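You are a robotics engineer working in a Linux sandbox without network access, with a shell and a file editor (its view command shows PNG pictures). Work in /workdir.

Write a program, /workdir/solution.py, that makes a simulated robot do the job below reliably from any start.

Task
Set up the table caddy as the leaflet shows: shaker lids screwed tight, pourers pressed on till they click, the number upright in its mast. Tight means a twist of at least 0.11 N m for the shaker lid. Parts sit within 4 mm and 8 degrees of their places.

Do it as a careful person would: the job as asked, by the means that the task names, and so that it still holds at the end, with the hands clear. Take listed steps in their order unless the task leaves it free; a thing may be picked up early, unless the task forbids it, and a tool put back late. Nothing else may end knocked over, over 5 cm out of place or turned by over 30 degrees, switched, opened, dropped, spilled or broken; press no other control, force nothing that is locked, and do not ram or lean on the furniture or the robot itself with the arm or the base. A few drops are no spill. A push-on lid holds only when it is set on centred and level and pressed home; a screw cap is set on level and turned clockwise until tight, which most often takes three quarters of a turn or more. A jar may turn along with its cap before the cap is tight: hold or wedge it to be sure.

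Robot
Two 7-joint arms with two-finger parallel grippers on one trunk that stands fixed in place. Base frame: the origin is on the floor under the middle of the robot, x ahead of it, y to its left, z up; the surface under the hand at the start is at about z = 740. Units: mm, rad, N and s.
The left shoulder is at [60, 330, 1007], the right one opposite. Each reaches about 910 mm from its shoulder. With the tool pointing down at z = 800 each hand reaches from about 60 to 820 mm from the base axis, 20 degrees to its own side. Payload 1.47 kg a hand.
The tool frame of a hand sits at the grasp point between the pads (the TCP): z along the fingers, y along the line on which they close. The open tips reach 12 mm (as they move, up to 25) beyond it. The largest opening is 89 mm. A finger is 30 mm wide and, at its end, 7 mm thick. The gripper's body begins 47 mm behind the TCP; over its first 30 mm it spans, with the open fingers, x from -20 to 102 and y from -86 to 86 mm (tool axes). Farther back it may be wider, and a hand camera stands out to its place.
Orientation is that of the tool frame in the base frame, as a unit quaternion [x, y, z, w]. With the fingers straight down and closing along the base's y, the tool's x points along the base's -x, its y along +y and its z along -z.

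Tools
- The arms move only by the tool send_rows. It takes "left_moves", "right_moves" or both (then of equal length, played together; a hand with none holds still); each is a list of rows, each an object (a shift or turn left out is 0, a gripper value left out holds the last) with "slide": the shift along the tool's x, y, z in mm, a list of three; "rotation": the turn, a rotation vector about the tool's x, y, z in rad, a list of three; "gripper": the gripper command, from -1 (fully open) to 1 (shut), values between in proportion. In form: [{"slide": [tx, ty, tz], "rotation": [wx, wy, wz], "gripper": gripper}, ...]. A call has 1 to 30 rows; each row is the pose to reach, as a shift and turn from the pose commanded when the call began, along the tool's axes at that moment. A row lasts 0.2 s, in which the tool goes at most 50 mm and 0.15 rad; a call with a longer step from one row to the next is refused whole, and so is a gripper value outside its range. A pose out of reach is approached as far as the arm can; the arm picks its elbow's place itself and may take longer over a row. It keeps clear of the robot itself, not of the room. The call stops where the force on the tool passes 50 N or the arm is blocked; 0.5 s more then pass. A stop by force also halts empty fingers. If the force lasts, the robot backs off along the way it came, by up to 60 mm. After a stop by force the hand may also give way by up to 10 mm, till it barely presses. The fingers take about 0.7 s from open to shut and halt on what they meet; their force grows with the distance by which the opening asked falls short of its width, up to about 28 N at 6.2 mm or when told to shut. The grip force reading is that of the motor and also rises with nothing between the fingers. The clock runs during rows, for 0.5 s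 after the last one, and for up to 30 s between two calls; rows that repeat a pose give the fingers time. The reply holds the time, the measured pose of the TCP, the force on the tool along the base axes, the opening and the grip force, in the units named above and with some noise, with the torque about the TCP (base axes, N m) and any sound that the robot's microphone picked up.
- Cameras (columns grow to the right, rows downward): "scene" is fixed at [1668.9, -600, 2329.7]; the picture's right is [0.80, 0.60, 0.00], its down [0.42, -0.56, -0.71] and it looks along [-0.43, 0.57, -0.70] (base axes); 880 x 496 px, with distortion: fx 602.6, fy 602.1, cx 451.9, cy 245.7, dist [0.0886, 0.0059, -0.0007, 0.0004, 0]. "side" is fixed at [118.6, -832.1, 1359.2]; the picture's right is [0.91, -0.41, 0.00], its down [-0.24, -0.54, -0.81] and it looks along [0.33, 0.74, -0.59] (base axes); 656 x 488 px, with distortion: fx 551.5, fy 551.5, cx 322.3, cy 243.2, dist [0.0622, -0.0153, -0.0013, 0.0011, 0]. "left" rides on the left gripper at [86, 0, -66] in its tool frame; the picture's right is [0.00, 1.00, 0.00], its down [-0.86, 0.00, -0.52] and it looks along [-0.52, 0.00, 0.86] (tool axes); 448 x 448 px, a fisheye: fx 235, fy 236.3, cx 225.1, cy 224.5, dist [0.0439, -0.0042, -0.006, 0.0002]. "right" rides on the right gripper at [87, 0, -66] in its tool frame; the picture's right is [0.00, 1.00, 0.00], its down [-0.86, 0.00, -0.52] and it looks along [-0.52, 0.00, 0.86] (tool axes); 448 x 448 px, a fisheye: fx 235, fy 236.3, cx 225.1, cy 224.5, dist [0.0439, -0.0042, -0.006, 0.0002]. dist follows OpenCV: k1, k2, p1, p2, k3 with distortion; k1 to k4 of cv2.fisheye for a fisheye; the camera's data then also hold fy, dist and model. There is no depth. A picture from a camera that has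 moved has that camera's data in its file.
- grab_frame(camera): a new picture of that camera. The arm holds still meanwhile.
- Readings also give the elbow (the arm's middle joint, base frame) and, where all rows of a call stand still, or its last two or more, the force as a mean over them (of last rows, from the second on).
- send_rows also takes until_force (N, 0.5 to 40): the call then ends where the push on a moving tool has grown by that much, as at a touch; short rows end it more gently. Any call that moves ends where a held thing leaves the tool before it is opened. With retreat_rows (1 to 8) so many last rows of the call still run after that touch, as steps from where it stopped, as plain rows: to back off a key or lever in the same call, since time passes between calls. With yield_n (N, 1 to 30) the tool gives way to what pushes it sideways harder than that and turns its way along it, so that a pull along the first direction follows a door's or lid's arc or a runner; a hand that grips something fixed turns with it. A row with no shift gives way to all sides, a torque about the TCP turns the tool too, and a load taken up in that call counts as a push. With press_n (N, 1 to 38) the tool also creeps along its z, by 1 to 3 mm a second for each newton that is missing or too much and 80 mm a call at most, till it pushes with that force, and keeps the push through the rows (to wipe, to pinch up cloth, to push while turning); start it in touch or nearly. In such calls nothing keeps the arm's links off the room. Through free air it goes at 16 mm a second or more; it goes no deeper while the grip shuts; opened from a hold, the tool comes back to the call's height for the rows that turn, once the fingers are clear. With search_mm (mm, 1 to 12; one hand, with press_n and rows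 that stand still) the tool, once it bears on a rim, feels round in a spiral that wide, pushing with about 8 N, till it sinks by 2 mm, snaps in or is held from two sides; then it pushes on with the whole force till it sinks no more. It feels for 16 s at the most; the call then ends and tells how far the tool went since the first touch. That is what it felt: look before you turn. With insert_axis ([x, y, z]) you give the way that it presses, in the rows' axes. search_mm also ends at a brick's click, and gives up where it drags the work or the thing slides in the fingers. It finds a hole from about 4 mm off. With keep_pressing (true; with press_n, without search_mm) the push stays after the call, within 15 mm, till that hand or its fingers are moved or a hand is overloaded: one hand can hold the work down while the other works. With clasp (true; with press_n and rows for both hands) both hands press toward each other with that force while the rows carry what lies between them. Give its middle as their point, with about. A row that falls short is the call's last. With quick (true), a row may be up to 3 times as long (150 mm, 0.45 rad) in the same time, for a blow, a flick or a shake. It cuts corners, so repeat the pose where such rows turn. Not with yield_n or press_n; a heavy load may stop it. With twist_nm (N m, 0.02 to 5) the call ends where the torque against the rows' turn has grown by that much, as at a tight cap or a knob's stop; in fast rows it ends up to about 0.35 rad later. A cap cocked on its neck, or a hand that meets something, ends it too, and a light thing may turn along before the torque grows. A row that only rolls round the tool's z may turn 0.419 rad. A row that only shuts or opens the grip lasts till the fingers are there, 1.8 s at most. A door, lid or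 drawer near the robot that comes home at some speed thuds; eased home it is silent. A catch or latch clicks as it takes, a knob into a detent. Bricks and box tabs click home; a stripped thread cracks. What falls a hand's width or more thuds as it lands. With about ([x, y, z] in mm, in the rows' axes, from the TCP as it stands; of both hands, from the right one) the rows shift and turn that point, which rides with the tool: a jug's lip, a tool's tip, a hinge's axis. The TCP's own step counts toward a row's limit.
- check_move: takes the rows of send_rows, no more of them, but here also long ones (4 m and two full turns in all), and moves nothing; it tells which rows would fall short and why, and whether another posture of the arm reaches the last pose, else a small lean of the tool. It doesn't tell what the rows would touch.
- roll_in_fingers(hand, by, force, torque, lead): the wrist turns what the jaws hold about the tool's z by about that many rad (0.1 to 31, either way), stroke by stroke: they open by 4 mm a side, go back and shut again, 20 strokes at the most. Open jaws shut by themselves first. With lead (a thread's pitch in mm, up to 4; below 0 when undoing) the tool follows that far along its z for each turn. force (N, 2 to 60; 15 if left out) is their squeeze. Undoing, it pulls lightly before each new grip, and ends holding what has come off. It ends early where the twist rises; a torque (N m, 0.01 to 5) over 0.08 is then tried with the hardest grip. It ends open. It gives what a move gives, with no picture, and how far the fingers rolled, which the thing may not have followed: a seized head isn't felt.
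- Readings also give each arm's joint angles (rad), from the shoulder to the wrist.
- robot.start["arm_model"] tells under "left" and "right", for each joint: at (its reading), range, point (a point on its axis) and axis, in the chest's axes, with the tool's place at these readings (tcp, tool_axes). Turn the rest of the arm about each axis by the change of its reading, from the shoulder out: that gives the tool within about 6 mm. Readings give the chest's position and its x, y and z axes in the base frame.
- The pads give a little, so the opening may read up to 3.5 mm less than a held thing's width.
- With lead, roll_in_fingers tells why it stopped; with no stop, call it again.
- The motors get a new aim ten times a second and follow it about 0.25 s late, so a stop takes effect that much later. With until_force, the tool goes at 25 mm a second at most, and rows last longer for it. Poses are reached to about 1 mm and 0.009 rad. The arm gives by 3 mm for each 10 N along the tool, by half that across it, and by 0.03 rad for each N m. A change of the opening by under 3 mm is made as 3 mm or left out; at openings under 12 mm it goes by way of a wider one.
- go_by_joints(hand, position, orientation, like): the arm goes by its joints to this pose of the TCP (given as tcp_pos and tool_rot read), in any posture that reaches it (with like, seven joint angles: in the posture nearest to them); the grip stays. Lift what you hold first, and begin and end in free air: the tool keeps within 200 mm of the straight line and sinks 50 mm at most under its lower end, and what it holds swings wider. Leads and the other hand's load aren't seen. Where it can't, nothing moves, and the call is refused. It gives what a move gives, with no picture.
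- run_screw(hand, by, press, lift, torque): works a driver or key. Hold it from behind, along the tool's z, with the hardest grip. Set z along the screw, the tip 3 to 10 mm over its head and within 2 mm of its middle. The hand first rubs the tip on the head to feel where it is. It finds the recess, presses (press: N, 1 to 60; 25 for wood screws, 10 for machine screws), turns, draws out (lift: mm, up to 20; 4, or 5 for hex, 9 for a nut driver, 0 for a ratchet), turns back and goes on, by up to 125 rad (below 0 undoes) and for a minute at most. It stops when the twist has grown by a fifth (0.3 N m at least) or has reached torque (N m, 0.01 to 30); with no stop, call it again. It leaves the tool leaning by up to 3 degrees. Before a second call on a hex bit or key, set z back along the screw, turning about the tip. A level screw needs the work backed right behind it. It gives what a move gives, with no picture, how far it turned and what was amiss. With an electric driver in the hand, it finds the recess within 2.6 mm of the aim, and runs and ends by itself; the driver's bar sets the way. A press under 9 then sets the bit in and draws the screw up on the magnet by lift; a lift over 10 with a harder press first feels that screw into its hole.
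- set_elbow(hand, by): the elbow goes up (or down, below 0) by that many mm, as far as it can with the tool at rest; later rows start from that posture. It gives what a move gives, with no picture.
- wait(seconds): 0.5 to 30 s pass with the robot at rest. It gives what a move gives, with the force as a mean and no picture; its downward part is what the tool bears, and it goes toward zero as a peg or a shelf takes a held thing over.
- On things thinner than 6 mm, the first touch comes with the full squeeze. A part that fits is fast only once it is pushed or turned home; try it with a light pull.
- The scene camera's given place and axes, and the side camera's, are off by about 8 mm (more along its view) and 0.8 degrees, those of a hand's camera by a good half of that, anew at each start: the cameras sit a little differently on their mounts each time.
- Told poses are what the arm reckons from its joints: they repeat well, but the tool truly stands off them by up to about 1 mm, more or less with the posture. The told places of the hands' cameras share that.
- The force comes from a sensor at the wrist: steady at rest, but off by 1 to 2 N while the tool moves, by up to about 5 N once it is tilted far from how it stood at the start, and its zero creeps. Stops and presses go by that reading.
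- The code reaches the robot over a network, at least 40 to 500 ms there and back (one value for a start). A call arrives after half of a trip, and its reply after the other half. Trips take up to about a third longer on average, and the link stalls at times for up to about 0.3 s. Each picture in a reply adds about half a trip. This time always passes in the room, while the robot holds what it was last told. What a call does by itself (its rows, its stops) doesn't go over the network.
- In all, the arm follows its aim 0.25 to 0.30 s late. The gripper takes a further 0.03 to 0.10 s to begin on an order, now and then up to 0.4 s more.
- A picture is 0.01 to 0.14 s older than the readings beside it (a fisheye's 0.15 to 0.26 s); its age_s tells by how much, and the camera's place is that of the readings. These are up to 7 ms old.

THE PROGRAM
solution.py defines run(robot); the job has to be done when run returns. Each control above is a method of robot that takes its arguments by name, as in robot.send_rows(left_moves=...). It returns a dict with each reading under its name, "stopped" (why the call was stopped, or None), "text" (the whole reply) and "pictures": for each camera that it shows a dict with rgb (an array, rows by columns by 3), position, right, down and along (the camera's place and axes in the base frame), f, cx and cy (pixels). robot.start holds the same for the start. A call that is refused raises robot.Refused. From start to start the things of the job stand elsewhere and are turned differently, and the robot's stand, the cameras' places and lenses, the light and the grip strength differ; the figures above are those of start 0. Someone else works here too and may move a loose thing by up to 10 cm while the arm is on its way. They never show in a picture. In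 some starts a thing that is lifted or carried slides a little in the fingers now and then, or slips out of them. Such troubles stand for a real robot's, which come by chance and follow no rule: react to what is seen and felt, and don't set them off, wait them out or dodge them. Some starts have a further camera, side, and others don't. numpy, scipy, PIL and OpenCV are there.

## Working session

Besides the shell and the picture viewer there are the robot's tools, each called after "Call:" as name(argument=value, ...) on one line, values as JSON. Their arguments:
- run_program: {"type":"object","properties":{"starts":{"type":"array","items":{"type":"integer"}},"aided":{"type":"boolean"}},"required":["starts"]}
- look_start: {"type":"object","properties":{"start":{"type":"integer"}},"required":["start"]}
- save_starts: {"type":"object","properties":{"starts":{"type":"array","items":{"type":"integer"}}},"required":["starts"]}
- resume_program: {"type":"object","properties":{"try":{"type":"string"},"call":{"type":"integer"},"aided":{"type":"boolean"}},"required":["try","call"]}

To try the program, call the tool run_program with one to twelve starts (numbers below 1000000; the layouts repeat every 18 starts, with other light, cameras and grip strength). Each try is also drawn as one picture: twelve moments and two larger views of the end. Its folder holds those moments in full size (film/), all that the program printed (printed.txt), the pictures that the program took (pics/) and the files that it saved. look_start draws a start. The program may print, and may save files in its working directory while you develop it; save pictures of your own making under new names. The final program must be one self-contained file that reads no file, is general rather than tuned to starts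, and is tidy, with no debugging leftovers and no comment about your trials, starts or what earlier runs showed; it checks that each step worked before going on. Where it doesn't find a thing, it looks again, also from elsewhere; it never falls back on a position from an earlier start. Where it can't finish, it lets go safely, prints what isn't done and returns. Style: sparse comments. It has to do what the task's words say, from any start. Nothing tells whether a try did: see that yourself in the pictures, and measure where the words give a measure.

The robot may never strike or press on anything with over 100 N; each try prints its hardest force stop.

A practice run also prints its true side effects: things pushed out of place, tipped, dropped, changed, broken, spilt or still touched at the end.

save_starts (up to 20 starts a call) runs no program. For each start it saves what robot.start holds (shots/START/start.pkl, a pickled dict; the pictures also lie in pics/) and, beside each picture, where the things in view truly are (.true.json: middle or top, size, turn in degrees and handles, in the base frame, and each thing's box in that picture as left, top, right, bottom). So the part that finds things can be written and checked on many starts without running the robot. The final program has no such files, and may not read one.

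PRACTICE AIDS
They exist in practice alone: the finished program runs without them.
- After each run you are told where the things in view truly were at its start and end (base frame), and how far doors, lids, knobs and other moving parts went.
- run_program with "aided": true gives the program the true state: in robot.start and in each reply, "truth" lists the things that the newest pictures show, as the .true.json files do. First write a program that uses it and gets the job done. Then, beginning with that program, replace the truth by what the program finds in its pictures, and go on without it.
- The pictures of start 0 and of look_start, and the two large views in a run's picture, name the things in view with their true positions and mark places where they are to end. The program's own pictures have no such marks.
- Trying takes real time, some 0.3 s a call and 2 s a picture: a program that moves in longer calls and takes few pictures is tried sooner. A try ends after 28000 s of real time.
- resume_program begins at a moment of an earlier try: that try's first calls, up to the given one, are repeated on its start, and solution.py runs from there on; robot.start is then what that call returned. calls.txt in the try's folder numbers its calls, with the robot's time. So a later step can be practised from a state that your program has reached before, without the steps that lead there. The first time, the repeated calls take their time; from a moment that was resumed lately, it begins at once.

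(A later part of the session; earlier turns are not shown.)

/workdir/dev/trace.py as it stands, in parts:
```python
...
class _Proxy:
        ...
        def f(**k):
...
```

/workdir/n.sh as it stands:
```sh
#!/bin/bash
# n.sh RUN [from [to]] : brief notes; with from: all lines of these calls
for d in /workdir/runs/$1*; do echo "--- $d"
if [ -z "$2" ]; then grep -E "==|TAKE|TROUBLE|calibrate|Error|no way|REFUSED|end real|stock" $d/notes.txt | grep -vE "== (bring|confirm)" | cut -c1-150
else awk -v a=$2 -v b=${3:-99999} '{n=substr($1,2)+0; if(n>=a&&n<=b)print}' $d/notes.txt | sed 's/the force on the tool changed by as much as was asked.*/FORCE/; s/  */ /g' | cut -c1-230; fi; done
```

```bash
cd /workdir; cat /tmp/top.txt | cut -c1-110 | head -36; grep -h -E "DROP|SKIP|end real" runs/033_start[257]/notes.txt | cut -c1-150
```

```text
top - 00:30:49 up 13:41,  0 users,  load average: 2.44, 1.17, 0.43
Tasks: 103 total, 1 running, 102 sleep, 0 d-sleep, 0 stopped, 0 zombie
%Cpu(s):  0.0 us,  0.0 sy,  0.0 ni,100.0 id,  0.0 wa,  0.0 hi,  0.0 si,  0.0 st 
MiB Mem :   3984.7 total,   2814.1 free,   1017.7 used,    377.8 buff/cache     
MiB Swap:      0.0 total,      0.0 free,      0.0 used.   2967.1 avail Mem 

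  PID USER      PR  NI    VIRT    RES    SHR S  %CPU  %MEM     TIME+ COMMAND
    1 root      10 -10   72768  19340  10048 S   0.0   0.5   1:32.79 process_a+
    2 root      20   0       0      0      0 S   0.0   0.0   0:00.00 kthreadd
    3 root      20   0       0      0      0 S   0.0   0.0   0:00.00 pool_work+
    4 root       0 -20       0      0      0 I   0.0   0.0   0:00.00 kworker/R+
    5 root       0 -20       0      0      0 I   0.0   0.0   0:00.00 kworker/R+
    6 root       0 -20       0      0      0 I   0.0   0.0   0:00.00 kworker/R+
    7 root       0 -20       0      0      0 I   0.0   0.0   0:00.00 kworker/R+
    8 root       0 -20       0      0      0 I   0.0   0.0   0:00.00 kworker/R+
   10 root       0 -20       0      0      0 I   0.0   0.0   0:00.00 kworker/0+
top - 00:34:09 up 13:45,  0 users,  load average: 0.48, 0.77, 0.42
Tasks: 103 total, 1 running, 102 sleep, 0 d-sleep, 0 stopped, 0 zombie
%Cpu(s):  0.0 us,  0.0 sy,  0.0 ni,100.0 id,  0.0 wa,  0.0 hi,  0.0 si,  0.0 st 
MiB Mem :   3984.7 total,   2761.0 free,   1073.5 used,    375.1 buff/cache     
MiB Swap:      0.0 total,      0.0 free,      0.0 used.   2911.2 avail Mem 

  PID USER      PR  NI    VIRT    RES    SHR S  %CPU  %MEM     TIME+ COMMAND
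    1 root      10 -10   72584  19264  10048 S   0.0   0.5   1:34.00 process_a+
    2 root      20   0       0      0      0 S   0.0   0.0   0:00.00 kthreadd
    3 root      20   0       0      0      0 S   0.0   0.0   0:00.00 pool_work+
    4 root       0 -20       0      0      0 I   0.0   0.0   0:00.00 kworker/R+
    5 root       0 -20       0      0      0 I   0.0   0.0   0:00.00 kworker/R+
    6 root       0 -20       0      0      0 I   0.0   0.0   0:00.00 kworker/R+
    7 root       0 -20       0      0      0 I   0.0   0.0   0:00.00 kworker/R+
    8 root       0 -20       0      0      0 I   0.0   0.0   0:00.00 kworker/R+
   10 root       0 -20       0      0      0 I   0.0   0.0   0:00.00 kworker/0+
top - 00:37:29 up 13:48,  0 users,  load average: 0.31, 0.47, 0.35
Tasks: 102 total, 1 running, 101 sleep, 0 d-sleep, 0 stopped, 0 zombie
%Cpu(s):  7.5 us,  2.5 sy,  0.0 ni, 90.0 id,  0.0 wa,  0.0 hi,  0.0 si,  0.0 st 
MiB Mem :   3984.7 total,   2865.3 free,    988.6 used,    356.4 buff/cache     
[75 125s] DROP lid h 40 True [ 600. -360.  740.] ([569.0, -373.0, 749.0], 0, 128.0)
[94 149s] DROP lid h 111 False [ 635. -290.  740.] ([595.0, -326.0, 749.0], 180, 96.0)
[113 177s] DROP lid h 85 True [ 635. -255.  740.] ([646.0, -252.0, 749.0], 180, 66.0)
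[131 202s] DROP pourer h 94 False [705. -80. 740.] ([735.0, -108.0, 751.0], 115, -32.0)
[149 225s] DROP pourer h 72 True [ 530. -255.  740.] ([629.0, -286.0, 751.0], 116, 81.0)
[156 237s] SKIP card Lost('the card is not where it was')
[176 262s] DROP mast h 44 True [ 530. -255.  740.] ([508.0, -266.0, 811.0], 0, -80.0)
[197 293s] DROP chili h 86 True [635. 200. 740.] ([630.0, 174.0, 777.0], 0, -174.0)
[218 326s] DROP cheese h 118 False [ 565. -185.  740.] ([569.0, -183.0, 777.0], 0, -165.0)
[236 350s] DROP herbs h 99 False [ 635. -115.  740.] ([634.0, -112.0, 777.0], 0, 119.0)
[257 381s] DROP vinegar h 116 False [740. 165. 740.] ([785.0, 83.0, 761.0], 90, 175.0)
[275 406s] DROP oil h 63 False [670. 270. 740.] ([671.0, 270.0, 793.0], 0, 90.0)
[328 475s] end real 575
[61 111s] SKIP lid Lost('the lid is not where it was')
[77 134s] SKIP lid Trouble('the lid slipped out of the hand')
[99 172s] DROP lid h 136 True [ 530. -185.  740.] ([545.0, -136.0, 749.0], 0, -123.0)
[117 198s] DROP pourer h 102 True [ 495. -290.  740.] ([467.0, -261.0, 751.0], 115, 112.0)
[141 242s] DROP pourer h 87 False [ 425. -185.  740.] ([406.0, -149.0, 751.0], 116, 77.0)
[163 281s] DROP card h 126 True [ 530. -325.  740.] ([508.0, -359.0, 752.0], 80, -64.0)
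[182 310s] DROP mast h 96 False [ 530. -255.  740.] ([530.0, -256.0, 811.0], 0, -84.0)
[202 342s] DROP chili h 121 True [565. 235. 740.] ([582.0, 216.0, 777.0], 0, -168.0)
[224 377s] DROP herbs h 59 True [495. 130. 740.] ([430.0, 168.0, 764.0], 90, -118.0)
[246 412s] DROP cheese h 104 False [530. 130. 740.] ([515.0, 198.0, 764.0], 90, -141.0)
[268 448s] DROP oil h 125 True [460.  95. 740.] ([470.0, 72.0, 793.0], 0, -44.0)
[289 482s] DROP vinegar h 120 False [600. 130. 740.] ([601.0, 130.0, 793.0], 0, 77.0)
[342 556s] end real 650
[74 126s] DROP lid h 58 True [ 705. -430.  740.] ([722.0, -461.0, 749.0], 180, 15.0)
[92 151s] DROP lid h 111 True [ 600. -185.  740.] None
[112 182s] DROP lid h 56 False [ 705. -115.  740.] None
[131 208s] DROP pourer h 96 True [ 600. -290.  740.] None
[149 230s] DROP pourer h 44 False [ 495. -150.  740.] ([528.0, -169.0, 751.0], 116, 4.0)
[167 258s] DROP card h 99 False [ 565. -255.  740.] ([545.0, -362.0, 771.0], 1, -90.0)
[187 287s] DROP mast h 41 False [ 565. -255.  740.] ([614.0, -373.0, 746.0], 90, -151.0)
[208 322s] DROP chili h 36 True [635. 130. 740.] ([657.0, 91.0, 764.0], 90, 29.0)
[227 349s] DROP cheese h 83 True [530. 200. 740.] ([478.0, 262.0, 764.0], 90, 45.0)
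[245 372s] DROP herbs h 133 True [670. 235. 740.] ([754.0, 229.0, 764.0], 90, -96.0)
[263 400s] DROP vinegar h 107 False [600. 200. 740.] ([534.0, 140.0, 760.0], 91, -83.0)
[281 425s] DROP oil h 79 True [635. 235. 740.] ([642.0, 211.0, 793.0], 0, -71.0)
[334 496s] end real 598
```

```bash
cd /workdir; for s in 1 4; do ./n.sh 033_start$s | cut -c1-130 | grep -vE "draw_tight|tighten|stock|calibrate|== clear"; done; grep -h "end real" runs/033_start3/notes.txt
```

```text
--- /workdir/runs/033_start1
[56 72s] == seat_jar cheese
[57 72s] TAKE cheese right cost 3.8 yaw 10 lean 16 set -20
[79 124s] == seat_jar chili
[84 132s] TAKE chili left cost 1.8 yaw 70 lean 0 set 70
[89 140s] TROUBLE Lost the chili is not where it was
[144 203s] == seat_jar chili
[147 220s] TAKE chili left cost 1.8 yaw -90 lean 0 set -90
[169 256s] == seat_jar herbs
[170 256s] TAKE herbs left cost 3.2 yaw -50 lean 8 set -70
[193 289s] == screw_lid cheese
[198 298s] TAKE lid right cost 0.4 yaw 120 lean 0 set 120
[262 413s] == screw_lid chili
[263 413s] TAKE lid right cost 1.0 yaw 100 lean 0 set 120
[339 558s] == screw_lid herbs
[340 558s] TAKE lid right cost 1.5 yaw -30 lean -8 set 120
[521 815s] == seat_jar oil
[525 822s] TAKE oil left cost 0.8 yaw 0 lean 8 set 0
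[548 858s] == seat_jar vinegar
[553 866s] TAKE vinegar right cost 1.4 yaw 30 lean 8 set 0
[576 905s] == press_pourer oil
[576 905s] == stopovers pourer 
[577 905s] TAKE pourer right cost 1.6 yaw 7 lean -8 set 460
[588 921s] == put_down right  
[600 936s] TAKE pourer right cost 1.9 yaw 99 lean 48 set 150
[623 966s] == press_home pourer
[647 1001s] == press_pourer vinegar
[647 1001s] == stopovers pourer 
[648 1001s] TAKE pourer right cost 5.6 yaw -145 lean 0 set 120
[660 1022s] == put_down right  
[672 1044s] TROUBLE Lost the pourer is not where it was
[729 1114s] == press_pourer vinegar
[730 1114s] TAKE pourer right cost 1.7 yaw 301 lean 48 set -90
[776 1253s] TROUBLE Trouble the pourer does not go in
[777 1255s] == put_back right
[840 1336s] == press_pourer vinegar
[841 1336s] TAKE pourer right cost 2.0 yaw 291 lean 48 set -90
[887 1474s] TROUBLE Trouble the pourer does not go in
[888 1476s] == put_back right
[951 1557s] == press_pourer vinegar
[952 1557s] TAKE pourer right cost 2.3 yaw 284 lean 48 set -90
[998 1695s] TROUBLE Trouble the pourer does not go in
[999 1697s] == put_back right
[1062 1778s] == press_pourer vinegar
[1063 1778s] TAKE pourer right cost 0.8 yaw -60 lean 32 set -40
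[1071 1800s] TROUBLE Lost the pourer is not where it was
[1127 1868s] == press_pourer vinegar
[1128 1868s] TAKE pourer right cost 1.9 yaw 289 lean 48 set -90
[1174 2005s] TROUBLE Trouble the pourer does not go in
[1175 2007s] == put_back right
[1238 2088s] == press_pourer vinegar
[1239 2088s] TAKE pourer right cost 3.0 yaw 277 lean 48 set -90
[1285 2215s] TROUBLE Trouble the pourer does not go in
[1286 2217s] == put_back right
[1297 2238s] end real 3318
--- /workdir/runs/033_start4
[56 72s] == seat_jar cheese
[57 72s] TAKE cheese right cost 1.5 yaw 110 lean 0 set 110
[66 110s] TROUBLE Lost the cheese is not where it was
[124 185s] == seat_jar cheese
[125 185s] TAKE cheese right cost 1.5 yaw 110 lean 0 set 110
[134 216s] TROUBLE Lost the cheese is not where it was
[192 291s] == seat_jar cheese
[193 291s] TAKE cheese right cost 1.5 yaw 110 lean 0 set 110
[216 345s] == seat_jar chili
[221 353s] TAKE chili left cost 2.4 yaw 10 lean 0 set 10
[243 390s] == seat_jar herbs
[244 390s] TAKE herbs left cost 2.2 yaw 10 lean 0 set 10
[267 426s] == screw_lid cheese
[268 426s] TAKE lid left cost 0.6 yaw 40 lean 0 set 60
[332 546s] == screw_lid chili
[336 552s] TAKE lid right cost 1.4 yaw -70 lean 0 set 60
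[400 678s] == screw_lid herbs
[401 678s] TAKE lid right cost 1.3 yaw -10 lean -8 set 60
[462 794s] == seat_jar oil
[463 794s] TAKE oil right cost 0.1 yaw 120 lean 0 set 120
[479 819s] TROUBLE Lost the caddy is not where it was
[479 819s] == follow_caddy right
[493 844s] TROUBLE Lost the caddy is not where it was
[502 860s] TROUBLE Lost the caddy is not where it was
[515 879s] == seat_jar vinegar
[516 879s] TAKE vinegar right cost 0.6 yaw 120 lean 0 set 120
[539 916s] == press_pourer oil
[539 916s] == stopovers pourer 
[540 916s] TAKE pourer right cost 0.8 yaw 66 lean -16 set 460
[552 937s] == put_down right  
[569 956s] TAKE pourer right cost 1.4 yaw 97 lean 55 set 100
[592 988s] == press_home pourer
[611 1016s] == press_pourer vinegar
[611 1016s] == stopovers pourer 
[612 1016s] TAKE pourer right cost 3.8 yaw 8 lean -16 set 460
[623 1035s] == put_down right  
[635 1050s] TAKE pourer right cost 2.0 yaw 99 lean 62 set 110
[654 1079s] TROUBLE Lost the caddy is not where it was
[663 1092s] TROUBLE Lost the caddy is not where it was
[672 1105s] TROUBLE Lost the caddy is not where it was
[681 1118s] TROUBLE Lost the caddy is not where it was
[682 1120s] TROUBLE Trouble the pourer does not go in
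[683 1122s] == put_back right
[746 1209s] == press_pourer vinegar
[747 1209s] TAKE pourer right cost 2.0 yaw 98 lean 62 set 110
[751 1233s] TROUBLE Trouble the right hand was stopped: stopped in row 8 (right hand): the arm was blocked (forearm on something o
[808 1304s] == press_pourer vinegar
[809 1304s] TAKE pourer right cost 2.0 yaw 99 lean 62 set 110
[813 1326s] TROUBLE Trouble the right hand was stopped: stopped in row 9 (right hand): the arm was blocked; the commanded pose is 
[869 1396s] == press_pourer vinegar
[870 1396s] TAKE pourer right cost 2.0 yaw 99 lean 62 set 110
[873 1414s] TROUBLE Trouble the right hand was stopped: stopped in row 19 (right hand): the arm was blocked (forearm on something 
[929 1484s] == press_pourer vinegar
[930 1484s] TAKE pourer right cost 2.0 yaw 99 lean 62 set 110
[934 1505s] TROUBLE Trouble the right hand was stopped: stopped in row 8 (right hand): the arm was blocked (forearm on something o
[990 1575s] == press_pourer vinegar
[991 1575s] TAKE pourer right cost 2.0 yaw 98 lean 62 set 110
[995 1596s] TROUBLE Trouble the right hand was stopped: stopped in row 8 (right hand): the arm was blocked (forearm on something o
[999 1604s] end real 2050
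[661 1224s] end real 1708
```

```bash
cd /workdir; ./n.sh 033_start4 57 66 | cut -c1-170; ./n.sh 033_start4 474 503 | grep -E "fit|TROU|==|look"; ./n.sh 033_start4 648 656 | cut -c1-170; ./n.sh 033_start4 747 751 | cut -c1-200;  ./n.sh 033_start4 870 873 | cut -c1-200
```

```text
--- /workdir/runs/033_start4
[57 72s] TAKE cheese right cost 1.5 yaw 110 lean 0 set 110
[58 94s] > r 1 {'g': -0.49} [ 350.2 -359.5 1010. ] -134.8 0.1 F [0.1, 0.1, 0.1] Tz 0.01 w 66.0 j67 [1.536, 1.632] 
[60 100s] > r 22 [315.6 -12.6 918.6] 13.7 -0.1 F [-0.1, 0.1, 0.1] Tz 0.0 w 66.0 j67 [1.112, 0.161] 
[61 104s] > r 15 [293. 212.8 885.1] 110.2 -0.2 F [0.0, 0.1, 0.1] Tz 0.0 w 66.0 j67 [1.141, -1.098] 
[62 106s] > r 10 {'until_force': 12} [293.7 212.5 850.4] 110.1 -0.2 F [0.2, 0.1, 0.2] Tz 0.0 w 66.0 j67 [1.075, -1.124] 
[63 106s] look 13
[63 106s] fit 4 cheese v 13 (12, 12, 0, 0, 0, 0) score 0.41 seen 1.00 d [0.3 0.7 0. ] err [ 0.9 -0.2 0. ] tilt 0.0/0
[64 108s] > r 3 [293.6 213.3 838.3] 110.2 -0.1 F [0.1, 0.0, 0.3] Tz 0.0 w 66.0 j67 [1.054, -1.133] 
[65 110s] > r 11 {'until_force': 8} [294. 213. 794.8] 110.2 -0.2 F [-0.1, 0.0, 0.2] Tz 0.0 w 66.0 j67 [0.969, -1.154] 
[66 110s] look 14
[66 110s] fit 5 cheese v 14 (5, 5, 0, 0, 0, 0) score 0.33 seen 0.97 d [-0.5 -2.4 0. ] err [ 0.4 -2.6 0. ] tilt 0.0/0
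[66 110s] TROUBLE Lost the cheese is not where it was
[66 110s] == clear
[474 810s] == bring right 
[479 819s] look 72
[479 819s] fit 143 caddy v 72 (12, 12, 0, 0, 0, 4) score 0.36 seen 0.53 d [ 0.2 -1. 0. ] err [-0.8 0.9 0. ] tilt 0.0/0
[479 819s] TROUBLE Lost the caddy is not where it was
[479 819s] == follow_caddy right
[483 826s] look 73
[486 828s] look 74
[490 838s] look 75
[490 838s] fit 156 caddy v 75 (12, 12, 0, 0, 0, 4) score 0.42 seen 0.53 d [-1.1 -0.9 0. ] err [-0.3 1.5 0. ] tilt 0.0/0
[490 838s] fit 157 caddy v 75 (5, 5, 0, 0, 0, 4) score 0.46 seen 0.51 d [0.1 0.3 0. ] err [-0.2 1.2 0. ] tilt 0.0/0
[490 838s] fit 158 caddy v 75 (1.5, 1.5, 2, 0.5, 0.5, 0.5) score 0.81 seen 0.52 d [0.4 0.6 2.1] err [0.2 1.7 2.1] tilt 0.2/0
[493 844s] look 76
[493 844s] fit 159 caddy v 76 (12, 12, 0, 0, 0, 4) score 0.47 seen 0.35 d [2. 0.6 0. ] err [-1.7 -0.3 0. ] tilt 0.0/0
[493 844s] TROUBLE Lost the caddy is not where it was
[494 846s] == bring right 
[499 854s] look 77
[499 854s] fit 172 caddy v 77 (12, 12, 0, 0, 0, 4) score 0.43 seen 0.52 d [-0.1 0.2 0. ] err [-0.1 1.1 0. ] tilt 0.0/0
[499 854s] fit 173 caddy v 77 (5, 5, 0, 0, 0, 4) score 0.41 seen 0.52 d [0.2 0.2 0. ] err [-0.1 0.8 0. ] tilt 0.0/0
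[499 854s] fit 174 caddy v 77 (1.5, 1.5, 2, 0.5, 0.5, 0.5) score 0.81 seen 0.53 d [0.1 0.7 2.2] err [0. 1.5 2.2] tilt 0.2/0
[502 860s] look 78
[502 860s] fit 175 caddy v 78 (12, 12, 0, 0, 0, 4) score 0.49 seen 0.34 d [2.3 0.4 0. ] err [-1.9 -0.7 0. ] tilt 0.0/0
[502 860s] TROUBLE Lost the caddy is not where it was
[503 862s] == bring right 
--- /workdir/runs/033_start4
[648 1066s] > r 3 [ 357.9 -405. 808. ] 98.9 61.8 F [0.4, 0.1, -0.4] Tz 0.08 w 29.6 j67 [1.393, -2.719] 
[649 1071s] > r 22 [373.5 -94.9 922. ] 110.2 -28.4 F [0.4, 0.2, 0.0] Tz 0.0 w 29.6 j67 [1.21, -1.531] 
[650 1074s] > r 10 {'until_force': 12} [373.4 -94.7 885.6] 110.2 -28.4 F [0.5, 0.1, 0.2] Tz 0.0 w 29.6 j67 [1.122, -1.508] 
[651 1074s] look 104
[651 1074s] HELD 281 pourer v 104 0.49 0.72 0.42 0.41 0.21 0.34 d [ 0.5 0. -0.2] err [-0.3 0.5 1. ] tilt 3.6/0
[651 1074s] fit 292 caddy v 104 (12, 12, 0, 0, 0, 4) score 0.61 seen 0.23 d [-0.4 0.4 0. ] err [0.1 0.8 0. ] tilt 0.0/0
[651 1074s] fit 293 vinegar v 104 (5, 5, 0, 0, 0, 0) score 0.48 seen 0.85 d [1.3 0. 0. ] err [ 0.5 -0.9 0.5] tilt 0.0/0
[651 1074s] fit 294 vinegar v 104 (1.5, 1.5, 2, 0, 0, 0) score 0.56 seen 0.85 d [-0.6 2. 2. ] err [-0.1 1.1 2.5] tilt 0.0/0
[652 1076s] > r 3 [374.4 -94. 888.5] 110.1 -31.9 F [0.4, 0.1, 0.0] Tz -0.01 w 29.6 j67 [1.155, -1.492] 
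[653 1079s] > r 16 {'until_force': 4} [374.2 -93.1 859.3] 110.1 -31.9 F [-0.1, 0.1, 1.7] Tz -0.01 w 29.6 j67 [1.089, -1.471] FORCE
[654 1079s] look 105
[654 1079s] fit 295 caddy v 105 (12, 12, 0, 0, 0, 4) score 0.66 seen 0.12 d [-0.5 -0.3 0. ] err [0.4 1.3 0. ] tilt 0.0/0
[654 1079s] TROUBLE Lost the caddy is not where it was
[655 1082s] > r 6 [373.9 -93.6 887.8] 110.1 -31.9 F [0.7, 0.2, 0.2] Tz -0.03 w 29.6 j67 [1.148, -1.478] 
[655 1082s] == bring right 
--- /workdir/runs/033_start4
[747 1209s] TAKE pourer right cost 2.0 yaw 98 lean 62 set 110
[748 1223s] > r 1 {'g': -0.13} [ 350. -359.5 1010.5] -135.1 0.3 F [0.6, 0.5, 0.1] Tz 0.01 w 50.1 j67 [1.943, 1.26] 
[750 1230s] > r 22 [ 355. -386.2 899.5] 6.1 37.8 F [0.5, 0.2, -0.1] Tz 0.02 w 50.1 j67 [0.653, 0.218] 
[751 1233s] > r 15 [ 354.9 -395.8 858.5] 51.7 49.8 F [0.8, 0.4, -0.3] Tz 0.08 w 50.1 j67 [0.894, -1.011] the arm was blocked (forearm on something outside); the com 
[751 1233s] TROUBLE Trouble the right hand was stopped: stopped in row 8 (right hand): the arm was blocked (forearm on something outside); the commanded pose is now the measured one
[751 1233s] == clear
--- /workdir/runs/033_start4
[870 1396s] TAKE pourer right cost 2.0 yaw 99 lean 62 set 110
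[871 1410s] > r 1 {'g': -0.13} [ 319.6 -314.5 1009.7] -120.1 0.2 F [0.5, 0.2, 0.2] Tz 0.01 w 50.1 j67 [1.426, 1.798] 
[873 1414s] > r 22 [ 339.3 -369.5 902.8] 3.2 33.8 F [0.4, 0.3, -0.2] Tz 0.01 w 50.1 j67 [1.168, 0.443] the arm was blocked (forearm on something outside); the com 
[873 1414s] TROUBLE Trouble the right hand was stopped: stopped in row 19 (right hand): the arm was blocked (forearm on something outside); the commanded pose is now the measured one
[873 1414s] == clear
```

```bash
cd /workdir; ./n.sh 033_start1 356 521 | grep -E "twist|==|HELD" | awk '{printf "%s ", ($3=="twist"? $4 : "\n"$0)}' | cut -c1-400; echo; ./n.sh 033_start1 660 672 | cut -c1-170;  ./n.sh 033_start1 84 89 | cut -c1-170; ./n.sh 033_start3 618 661 | cut -c1-170
```

```text
[357 584s] HELD 109 lid v 52 0.77 0.77 0.27 0.38 0.28 0.27 d [0.7 0.1 0.9] err [-0.1 0.3 0.7] tilt 0.2/0 
[359 590s] == tighten right  
[361 594s] > r 12 {'twist_nm': 0.1} [ 592.3 -103.2 841.6] 50.2 -7.8 F [-2.1, -0.8, 3.8] Tz 0.02 w 46.4 j67 [1.101, -0.391]  
[365 603s] > r 12 {'twist_nm': 0.1} [ 592.6 -103.2 841.1] 49.8 -7.5 F [-1.0, 0.9, 4.2] Tz 0.0 w 46.4 j67 [1.096, -0.386]  0.029 
[369 612s] > r 12 {'twist_nm': 0.1} [ 592. -103.5 839.7] 49.7 -7.7 F [-0.6, -1.0, 4.7] Tz -0.01 w 46.7 j67 [1.096, -0.375]  0.020 
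[373 621s] > r 12 {'twist_nm': 0.1} [ 592.2 -103.5 839. ] 49.8 -7.4 F [0.6, 0.0, 4.5] Tz 0.0 w 46.7 j67 [1.087, -0.387]  0.041 
[377 630s] > r 12 {'twist_nm': 0.1} [ 592.8 -104.1 838.4] 49.9 -7.7 F [-0.9, -0.8, 4.3] Tz 0.01 w 46.7 j67 [1.096, -0.384]  0.050 
[380 636s] == draw_tight right  0.023 0.005 0.028 -0.003 -0.012 0.006 -0.002 -0.012 0.002 -0.005 -0.020 
[400 662s] == draw_tight right  -0.027 -0.009 -0.019 -0.021 -0.023 -0.017 -0.013 -0.031 -0.008 0.014 0.012 
[420 688s] == draw_tight right  0.001 0.024 0.020 0.016 0.029 0.036 0.029 0.025 0.013 0.030 0.046 
[440 713s] == draw_tight right  0.023 -0.004 0.008 0.036 0.019 -0.006 0.025 0.012 0.017 0.036 0.029 
[460 739s] == draw_tight right  0.019 0.014 0.012 0.012 0.023 0.028 0.016 0.026 0.034 0.027 0.015 
[480 765s] == draw_tight right  0.016 0.008 0.023 0.034 0.017 0.041 0.028 0.047 0.035 0.037 0.030 
[500 790s] == draw_tight right  -0.004 0.024 -0.000 0.050 0.039 0.065 0.094 0.100 0.145 0.147 0.193 
[517 811s] == confirm right  
[521 815s] == seat_jar oil 

--- /workdir/runs/033_start1
[660 1022s] > r 5 [ 584.5 -191.1 792.7] -143.1 -0.1 F [-0.5, 0.9, 0.8] Tz -0.06 w 29.9 j67 [0.75, 2.557] 
[660 1022s] == put_down right 
[660 1022s] == bring right 
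[662 1024s] > r 4 [ 585. -190.9 828.5] -143.1 -0.1 F [-0.3, 1.0, 0.9] Tz -0.04 w 29.9 j67 [0.829, 2.583] 
[663 1029s] > r 22 [ 466.2 -149.1 827. ] 2.9 0.1 F [-0.5, 0.7, 0.7] Tz -0.05 w 29.9 j67 [0.682, 0.351] 
[664 1033s] > r 18 [ 495.3 -115.2 827.6] 119.9 0.0 F [-0.2, 0.7, 0.7] Tz -0.05 w 29.9 j67 [0.731, -1.616] 
[665 1036s] > r 12 {'until_force': 12} [ 495.2 -115.5 779.3] 119.9 0.0 F [-0.2, 0.6, 0.4] Tz -0.05 w 29.9 j67 [0.606, -1.604] 
[666 1036s] look 76
[666 1036s] HELD 205 pourer v 76 0.62 0.69 0.53 0.48 0.55 0.50 d [-1.6 -0. -3.5] err [ 1.8 -4.2 2.3] tilt 74.0/90
[667 1038s] > r 5 [ 493.5 -110.1 780. ] 119.9 -16.1 F [-0.2, 0.6, 0.5] Tz -0.04 w 29.9 j67 [0.658, -1.192] 
[668 1040s] > r 12 {'until_force': 3} [ 493.5 -110.2 768.3] 119.9 -16.1 F [-0.2, 0.6, 0.9] Tz -0.05 w 29.9 j67 [0.632, -1.18] FORCE
[669 1041s] > r 3 [ 493.5 -110.2 768.3] 119.9 -16.1 F [-0.2, 0.6, 1.0] Tz -0.05 w 29.9 j67 [0.632, -1.178] 
[670 1042s] > r 1 {'g': 0.01} [ 493.4 -110.5 768.2] 119.9 -16.2 F [-0.2, 0.7, 0.8] Tz -0.06 w 44.1 j67 [0.644, -1.185] 
[671 1044s] > r 6 [ 493.6 -110.8 818.1] 120.0 -16.2 F [-0.2, 0.4, 0.9] Tz -0.06 w 44.1 j67 [0.757, -1.236] 
[672 1044s] look 77
[672 1044s] fit 216 pourer v 77 (12, 12, 0, 0, 0, 12) score 0.41 seen 1.00 d [ 3.4 -3.3 0. ] err [ 2.4 -1.7 4. ] tilt 90.0/115
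[672 1044s] TROUBLE Lost the pourer is not where it was
[672 1044s] == clear
--- /workdir/runs/033_start1
[84 132s] TAKE chili left cost 1.8 yaw 70 lean 0 set 70
[85 134s] > l 1 {'g': -0.49} [ 310.1 449.5 1050.3] 50.1 0.0 F [0.0, -0.1, 0.2] Tz -0.01 w 66.1 j67 [1.504, 0.775] 
[87 138s] > l 17 [596. 263.5 875.1] 70.0 -0.1 F [0.0, 0.0, 0.1] Tz 0.0 w 66.1 j67 [0.927, 1.269] 
[88 140s] > l 8 {'until_force': 12} [596.2 263.8 849.4] 70.0 -0.1 F [0.0, 0.1, 0.3] Tz 0.0 w 66.1 j67 [0.866, 1.258] 
[89 140s] look 18
[89 140s] fit 24 chili v 18 (12, 12, 0, 0, 0, 0) score 0.13 seen 1.00 d [-3.7 -0.4 0. ] err [-87.3 -6.5 0. ] tilt 0.0/0
[89 140s] TROUBLE Lost the chili is not where it was
[89 140s] == clear
--- /workdir/runs/033_start3
[618 1150s] look 86
[618 1150s] fit 259 caddy v 86 (6, 6, 0, 0, 0, 4) score 0.72 seen 0.36 d [ 0.1 -0.1 0. ] err [-1.1 -0.8 0. ] tilt 0.0/0
[618 1150s] fit 260 mast v 86 (4, 4, 0, 0, 0, 4) score 0.51 seen 0.88 d [ 0.8 -0.9 0. ] err [-1.3 -1.3 0.5] tilt 0.0/0
[618 1150s] == slot_card card
[619 1150s] TAKE card right cost 0.5 yaw 90 lean 0 set 89
[620 1152s] > r 1 {'g': 0.37} [461.2 -50.4 931.5] 89.5 -0.1 F [-0.2, -0.2, 0.2] Tz 0.0 w 26.4 j67 [1.014, -0.956] 
[622 1154s] > r 3 [461.3 -50.6 959.1] 89.5 -0.1 F [0.2, -0.3, 0.2] Tz 0.0 w 26.4 j67 [1.091, -0.955] 
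[623 1157s] > r 12 [ 502.7 -306.2 876.5] 90.0 0.1 F [0.0, 0.0, 0.3] Tz -0.01 w 26.4 j67 [0.831, -1.531] 
[624 1159s] > r 8 {'until_force': 12} [ 502.5 -305.8 850.5] 90.0 0.1 F [-0.2, -0.2, 0.6] Tz 0.0 w 26.4 j67 [0.754, -1.546] 
[625 1159s] look 87
[625 1159s] fit 261 holder v 87 (12, 12, 0, 0, 0, 4) score 0.70 seen 0.86 d [0.5 0.5 0. ] err [-1.1 -1. 0. ] tilt 0.0/0
[625 1159s] fit 262 card v 87 (0, 4, 0, 0, 0, 6) score 0.67 seen 0.85 d [-0. 0.2 0. ] err [-1. -1. 0.] tilt 0.0/0
[626 1161s] > r 3 [ 503.3 -306.8 838.5] 90.0 0.1 F [-0.1, 0.2, 0.7] Tz 0.0 w 26.4 j67 [0.721, -1.559] 
[627 1164s] > r 9 {'until_force': 8} [ 503.3 -306.4 805.2] 90.0 0.1 F [0.0, -0.1, 0.6] Tz 0.0 w 26.4 j67 [0.627, -1.587] 
[628 1164s] look 88
[628 1164s] fit 263 card v 88 (0, 5, 0, 0, 0, 6) score 0.74 seen 0.81 d [-0. 0. 0.] err [-1. -1. 0.] tilt 0.0/0
[629 1166s] > r 1 {'g': 1} [ 503.5 -306.4 805.4] 90.0 0.1 F [0.0, -0.2, 0.7] Tz 0.01 w 2.9 j67 [0.627, -1.587] 
[630 1168s] > r 5 [ 502.6 -306.4 832.7] 90.0 0.1 F [0.2, -0.1, -0.1] Tz -0.01 w 2.9 j67 [0.703, -1.56] 
[630 1168s] == bring right 
[632 1170s] > r 5 [ 502.1 -306.7 895.8] 90.0 0.0 F [-0.2, -0.2, 0.1] Tz 0.0 w 2.9 j67 [0.887, -1.52] 
[633 1173s] > r 13 [461.5 -50. 992. ] 89.4 0.1 F [0.0, 0.2, 0.6] Tz 0.0 w 2.9 j67 [1.18, -0.949] 
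[634 1175s] > r 7 {'until_force': 12} [461.3 -50.1 968.3] 89.4 0.2 F [-0.1, 0.0, 0.3] Tz -0.01 w 2.9 j67 [1.114, -0.949] 
[635 1175s] look 89
[635 1175s] HELD 265 card v 89 0.86 0.87 0.74 0.86 0.68 0.74 d [ 0. -0. 0.7] err [-0.7 -0.6 0.6] tilt 0.1/0
[635 1175s] fit 276 caddy v 89 (12, 12, 0, 0, 0, 4) score 0.73 seen 0.40 d [0.3 0.1 0. ] err [-1.2 -0.6 0. ] tilt 0.0/0
[635 1175s] fit 277 mast v 89 (0, 5, 0, 0, 0, 6) score 0.44 seen 0.76 d [-0. -0.7 0. ] err [-1.5 -0.2 0.5] tilt 0.0/0
[636 1178s] > r 3 [462. -49.5 967.4] 88.9 0.1 F [0.4, -0.3, 0.2] Tz 0.0 w 2.9 j67 [1.112, -0.941] 
[636 1178s] == enter_slot right 
[637 1179s] > r 4 [462. -56.4 967.9] 89.0 14.4 F [-0.1, -0.2, 0.3] Tz -0.01 w 2.9 j67 [0.948, -1.185] 
[638 1181s] > r 5 [460.9 -56. 960.2] 89.0 14.2 F [-0.3, -0.1, 0.3] Tz -0.02 w 2.9 j67 [0.927, -1.189] 
[639 1185s] > r 18 {'until_force': 2} [462. -56.8 947.6] 89.0 14.2 F [0.0, 0.1, 0.3] Tz 0.0 w 2.9 j67 [0.894, -1.203] 
[640 1191s] > r 22 {'until_force': 5} [462.5 -55.3 943.9] 88.8 2.8 F [-0.1, -0.5, -0.2] Tz -0.01 w 2.9 j67 [1.009, -0.995] 
[641 1193s] > r 7 {'until_force': 5} [462.2 -52.5 942.9] 88.9 0.4 F [0.4, -0.1, 0.1] Tz -0.01 w 2.9 j67 [1.044, -0.953] 
[642 1196s] > r 14 {'until_force': 3} [462.2 -51.4 936.5] 88.9 0.4 F [-0.1, -0.5, 1.0] Tz -0.01 w 2.9 j67 [1.026, -0.949] FORCE
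[642 1196s] == confirm right 
[643 1197s] > r 3 [462.2 -51.4 936.5] 88.9 0.4 F [0.0, -0.3, 0.8] Tz -0.01 w 2.9 j67 [1.026, -0.949] 
[644 1198s] > r 1 {'g': 0.62} [462.1 -51.3 936.5] 88.9 0.0 F [0.2, -0.6, 0.6] Tz 0.0 w 16.8 j67 [1.026, -0.941] 
[645 1200s] > r 6 [462.1 -51.5 981.9] 88.9 0.0 F [0.0, -0.5, 0.2] Tz 0.0 w 16.8 j67 [1.15, -0.942] 
[646 1200s] look 90
[646 1200s] fit 278 caddy v 90 (6, 6, 0, 0, 0, 4) score 0.70 seen 0.41 d [-0.2 0.2 0. ] err [-1.4 -0.7 0. ] tilt 0.0/0
[646 1200s] fit 279 card v 90 (4, 4, 0, 0, 0, 4) score 0.51 seen 0.77 d [2.3 4.9 0. ] err [ 2.6 5.5 -0. ] tilt 0.0/3
[646 1200s] == inspect
[648 1203s] > r 3 [ 462.2 -51.2 1008.6] 88.9 0.0 F [-0.2, -0.1, 0.4] Tz -0.01 w 16.8 j67 [1.225, -0.942] 
[649 1206s] > r 15 [ 437.5 -49.4 1019.6] 0.0 10.1 F [0.1, -0.1, 0.5] Tz 0.0 w 16.8 j67 [1.065, 0.724] 
[650 1208s] > r 1 {'g': -1.0} [ 437.6 -49.4 1019.6] 0.0 10.1 F [0.2, 0.0, 0.5] Tz 0.0 w 88.3 j67 [1.065, 0.723] 
[652 1211s] > r 8 [ 437.4 -139.3 1020. ] 40.2 9.8 F [-0.1, -0.4, 0.5] Tz 0.0 w 88.8 j67 [1.037, -0.248] 
[653 1211s] look 91
[655 1214s] > r 8 [ 438. -49.2 1020. ] -0.0 10.1 F [-0.3, -0.2, 0.4] Tz 0.0 w 88.8 j67 [1.07, 0.724] 
[656 1214s] look 92
[658 1217s] > r 8 [ 437.5 40.9 1019.6] -39.8 10.1 F [0.0, -0.4, 0.5] Tz 0.01 w 88.8 j67 [1.293, 1.632] 
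[659 1217s] look 93
[659 1217s] fit 280 caddy v 93 (12, 12, 0, 0, 0, 4) score 0.66 seen 0.95 d [-0.2 -0.3 0. ] err [-1. -0.9 0. ] tilt 0.0/0
[659 1217s] fit 281 card v 91 (4, 4, 0, 0, 0, 4) score 0.62 seen 2.11 d [-1.1 -0.7 0. ] err [-0.4 -0.3 -0. ] tilt 0.0/3
[659 1217s] fit 282 lid v 93 (4, 4, 4, 0, 0, 4) score 0.83 seen 3.00 d [-0.4 -0.6 -0.9] err [-0.7 -1.2 -0.9] tilt 0.0/0
[659 1217s] fit 283 lid v 93 (4, 4, 4, 0, 0, 4) score 0.83 seen 2.97 d [-1.2 -0.6 -0.2] err [-1.6 -1.5 -0.2] tilt 0.0/0
[659 1217s] fit 284 lid v 91 (4, 4, 4, 0, 0, 4) score 0.77 seen 2.90 d [-1.7 1.3 -0.7] err [-1.7 -0.3 -0.7] tilt 0.0/0
[659 1217s] fit 285 pourer v 91 (4, 4, 0, 0, 0, 0) score 0.68 seen 2.59 d [-1.9 1. 0. ] err [-2.1 -0.9 -0. ] tilt 0.0/0
[659 1217s] fit 286 pourer v 93 (4, 4, 0, 0, 0, 0) score 0.77 seen 2.64 d [-1.4 1. 0. ] err [-2.1 -1.6 -0. ] tilt 0.0/0
[661 1224s] > r 21 [ 309.3 -449.3 1050.3] -50.1 0.3 F [0.0, 0.0, 0.5] Tz -0.01 w 88.8 j67 [1.511, 0.805] 
[661 1224s] end real 1708
```

```bash
cd /workdir; ls runs/033_start4 runs/033_start4/film; python3 - <<'E'
import cv2,glob,numpy as np
fs=sorted(glob.glob('runs/033_start4/film/*'))
ims=[cv2.imread(f) for f in fs[-6:] if f.endswith(('png','jpg'))]
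print([i.shape for i in ims])
H=min(i.shape[0] for i in ims); ims=[cv2.resize(i,(800,450)) for i in ims[-4:]]
cv2.imwrite('v/a.png',np.vstack([np.hstack(ims[:2]),np.hstack(ims[2:4])]))
E
./n.sh 033_start4 635 647 | cut -c1-150; ./n.sh 033_start4 683 692 | cut -c1-150
```

```text
runs/033_start4:
calls.txt
film
film.png
fits.pkl
log.pkl
notes.txt
pics
printed.txt
solution.py

runs/033_start4/film:
00_0s.png
01_46s.png
02_100s.png
03_158s.png
04_265s.png
05_382s.png
06_582s.png
07_756s.png
08_934s.png
09_1150s.png
10_1358s.png
11_1604s.png
[(400, 640, 3), (400, 640, 3), (400, 640, 3), (400, 640, 3), (400, 640, 3), (400, 640, 3)]
--- /workdir/runs/033_start4
[635 1050s] TAKE pourer right cost 2.0 yaw 99 lean 62 set 110
[636 1052s] > r 1 {'g': -0.13} [ 354.2 -398.3 819.3] 99.8 -16.2 F [0.4, 0.2, 0.1] Tz 0.0 w 49.7 j67 [0.524, -2.004] 
[638 1053s] > r 3 [ 353.5 -398.6 831.5] 99.8 -16.2 F [0.6, 0.4, 0.1] Tz -0.01 w 49.7 j67 [0.581, -2.025] 
[639 1056s] > r 13 [ 356.9 -404.3 828.5] 99.4 61.8 F [0.3, 0.0, -0.1] Tz 0.06 w 49.7 j67 [1.45, -2.716] 
[640 1058s] > r 5 {'until_force': 12} [ 357.2 -403.6 816.8] 99.4 61.8 F [0.6, 0.1, 0.0] Tz 0.1 w 49.7 j67 [1.414, -2.712] 
[641 1058s] look 102
[641 1058s] fit 278 pourer v 102 (12, 12, 0, 0, 0, 12) score 0.73 seen 0.91 d [1.2 0.2 0. ] err [ 0.1 -1.4 0. ] tilt 90.0/90
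[642 1059s] > r 3 [ 357.9 -404.9 804.1] 98.9 61.8 F [0.5, 0.2, -0.1] Tz 0.1 w 49.7 j67 [1.384, -2.719] 
[643 1062s] > r 10 {'until_force': 8} [ 358.1 -405.1 766.7] 98.9 61.8 F [0.7, 0.1, -0.1] Tz 0.11 w 49.7 j67 [1.302, -2.745] 
[644 1062s] look 103
[644 1062s] fit 279 pourer v 103 (5, 5, 0, 0, 0, 12) score 0.75 seen 0.91 d [0.1 0. 0. ] err [ 0.1 -1.5 0. ] tilt 90.0/90
[645 1063s] > r 1 {'g': 1} [ 358. -405. 766.7] 98.9 61.8 F [0.5, 0.2, -0.1] Tz 0.08 w 29.6 j67 [1.302, -2.745] 
[646 1065s] > r 5 [ 358.1 -405.1 794.4] 98.9 61.8 F [0.6, 0.0, -0.2] Tz 0.1 w 29.6 j67 [1.361, -2.726] 
[646 1065s] == bring right 
--- /workdir/runs/033_start4
[683 1122s] > r 6 [373.3 -94.9 933. ] 110.1 -31.9 F [0.6, 0.3, -0.1] Tz -0.02 w 29.6 j67 [1.237, -1.478] 
[683 1122s] == put_back right
[685 1126s] > r 15 [ 358.3 -405.6 824.2] 98.9 61.8 F [0.5, 0.1, -0.2] Tz 0.09 w 29.6 j67 [1.475, -2.766] 
[686 1127s] > r 4 {'until_force': 12} [ 358.7 -405.1 815. ] 99.0 61.8 F [0.6, 0.1, -0.2] Tz 0.11 w 29.6 j67 [1.454, -2.775] 
[687 1132s] > r 20 {'until_force': 3} [ 358.7 -405.6 766.5] 99.0 61.8 F [0.8, -0.2, 0.5] Tz 0.11 w 29.6 j67 [1.356, -2.822] FORCE
[688 1133s] > r 3 [ 358.6 -405.4 766.5] 99.0 61.8 F [0.5, 0.0, 0.1] Tz 0.09 w 29.6 j67 [1.356, -2.822] 
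[689 1134s] > r 1 {'g': 0.01} [ 358.7 -405.4 766.5] 99.0 61.8 F [0.6, 0.0, 0.0] Tz 0.1 w 43.6 j67 [1.356, -2.822] 
[690 1136s] > r 6 [ 358.3 -405.2 816.7] 99.0 61.8 F [0.5, 0.0, -0.3] Tz 0.08 w 43.6 j67 [1.457, -2.773] 
[692 1137s] > r 3 [ 358.3 -405.1 833.7] 99.0 61.8 F [0.6, 0.1, -0.1] Tz 0.09 w 43.6 j67 [1.496, -2.756] 
```

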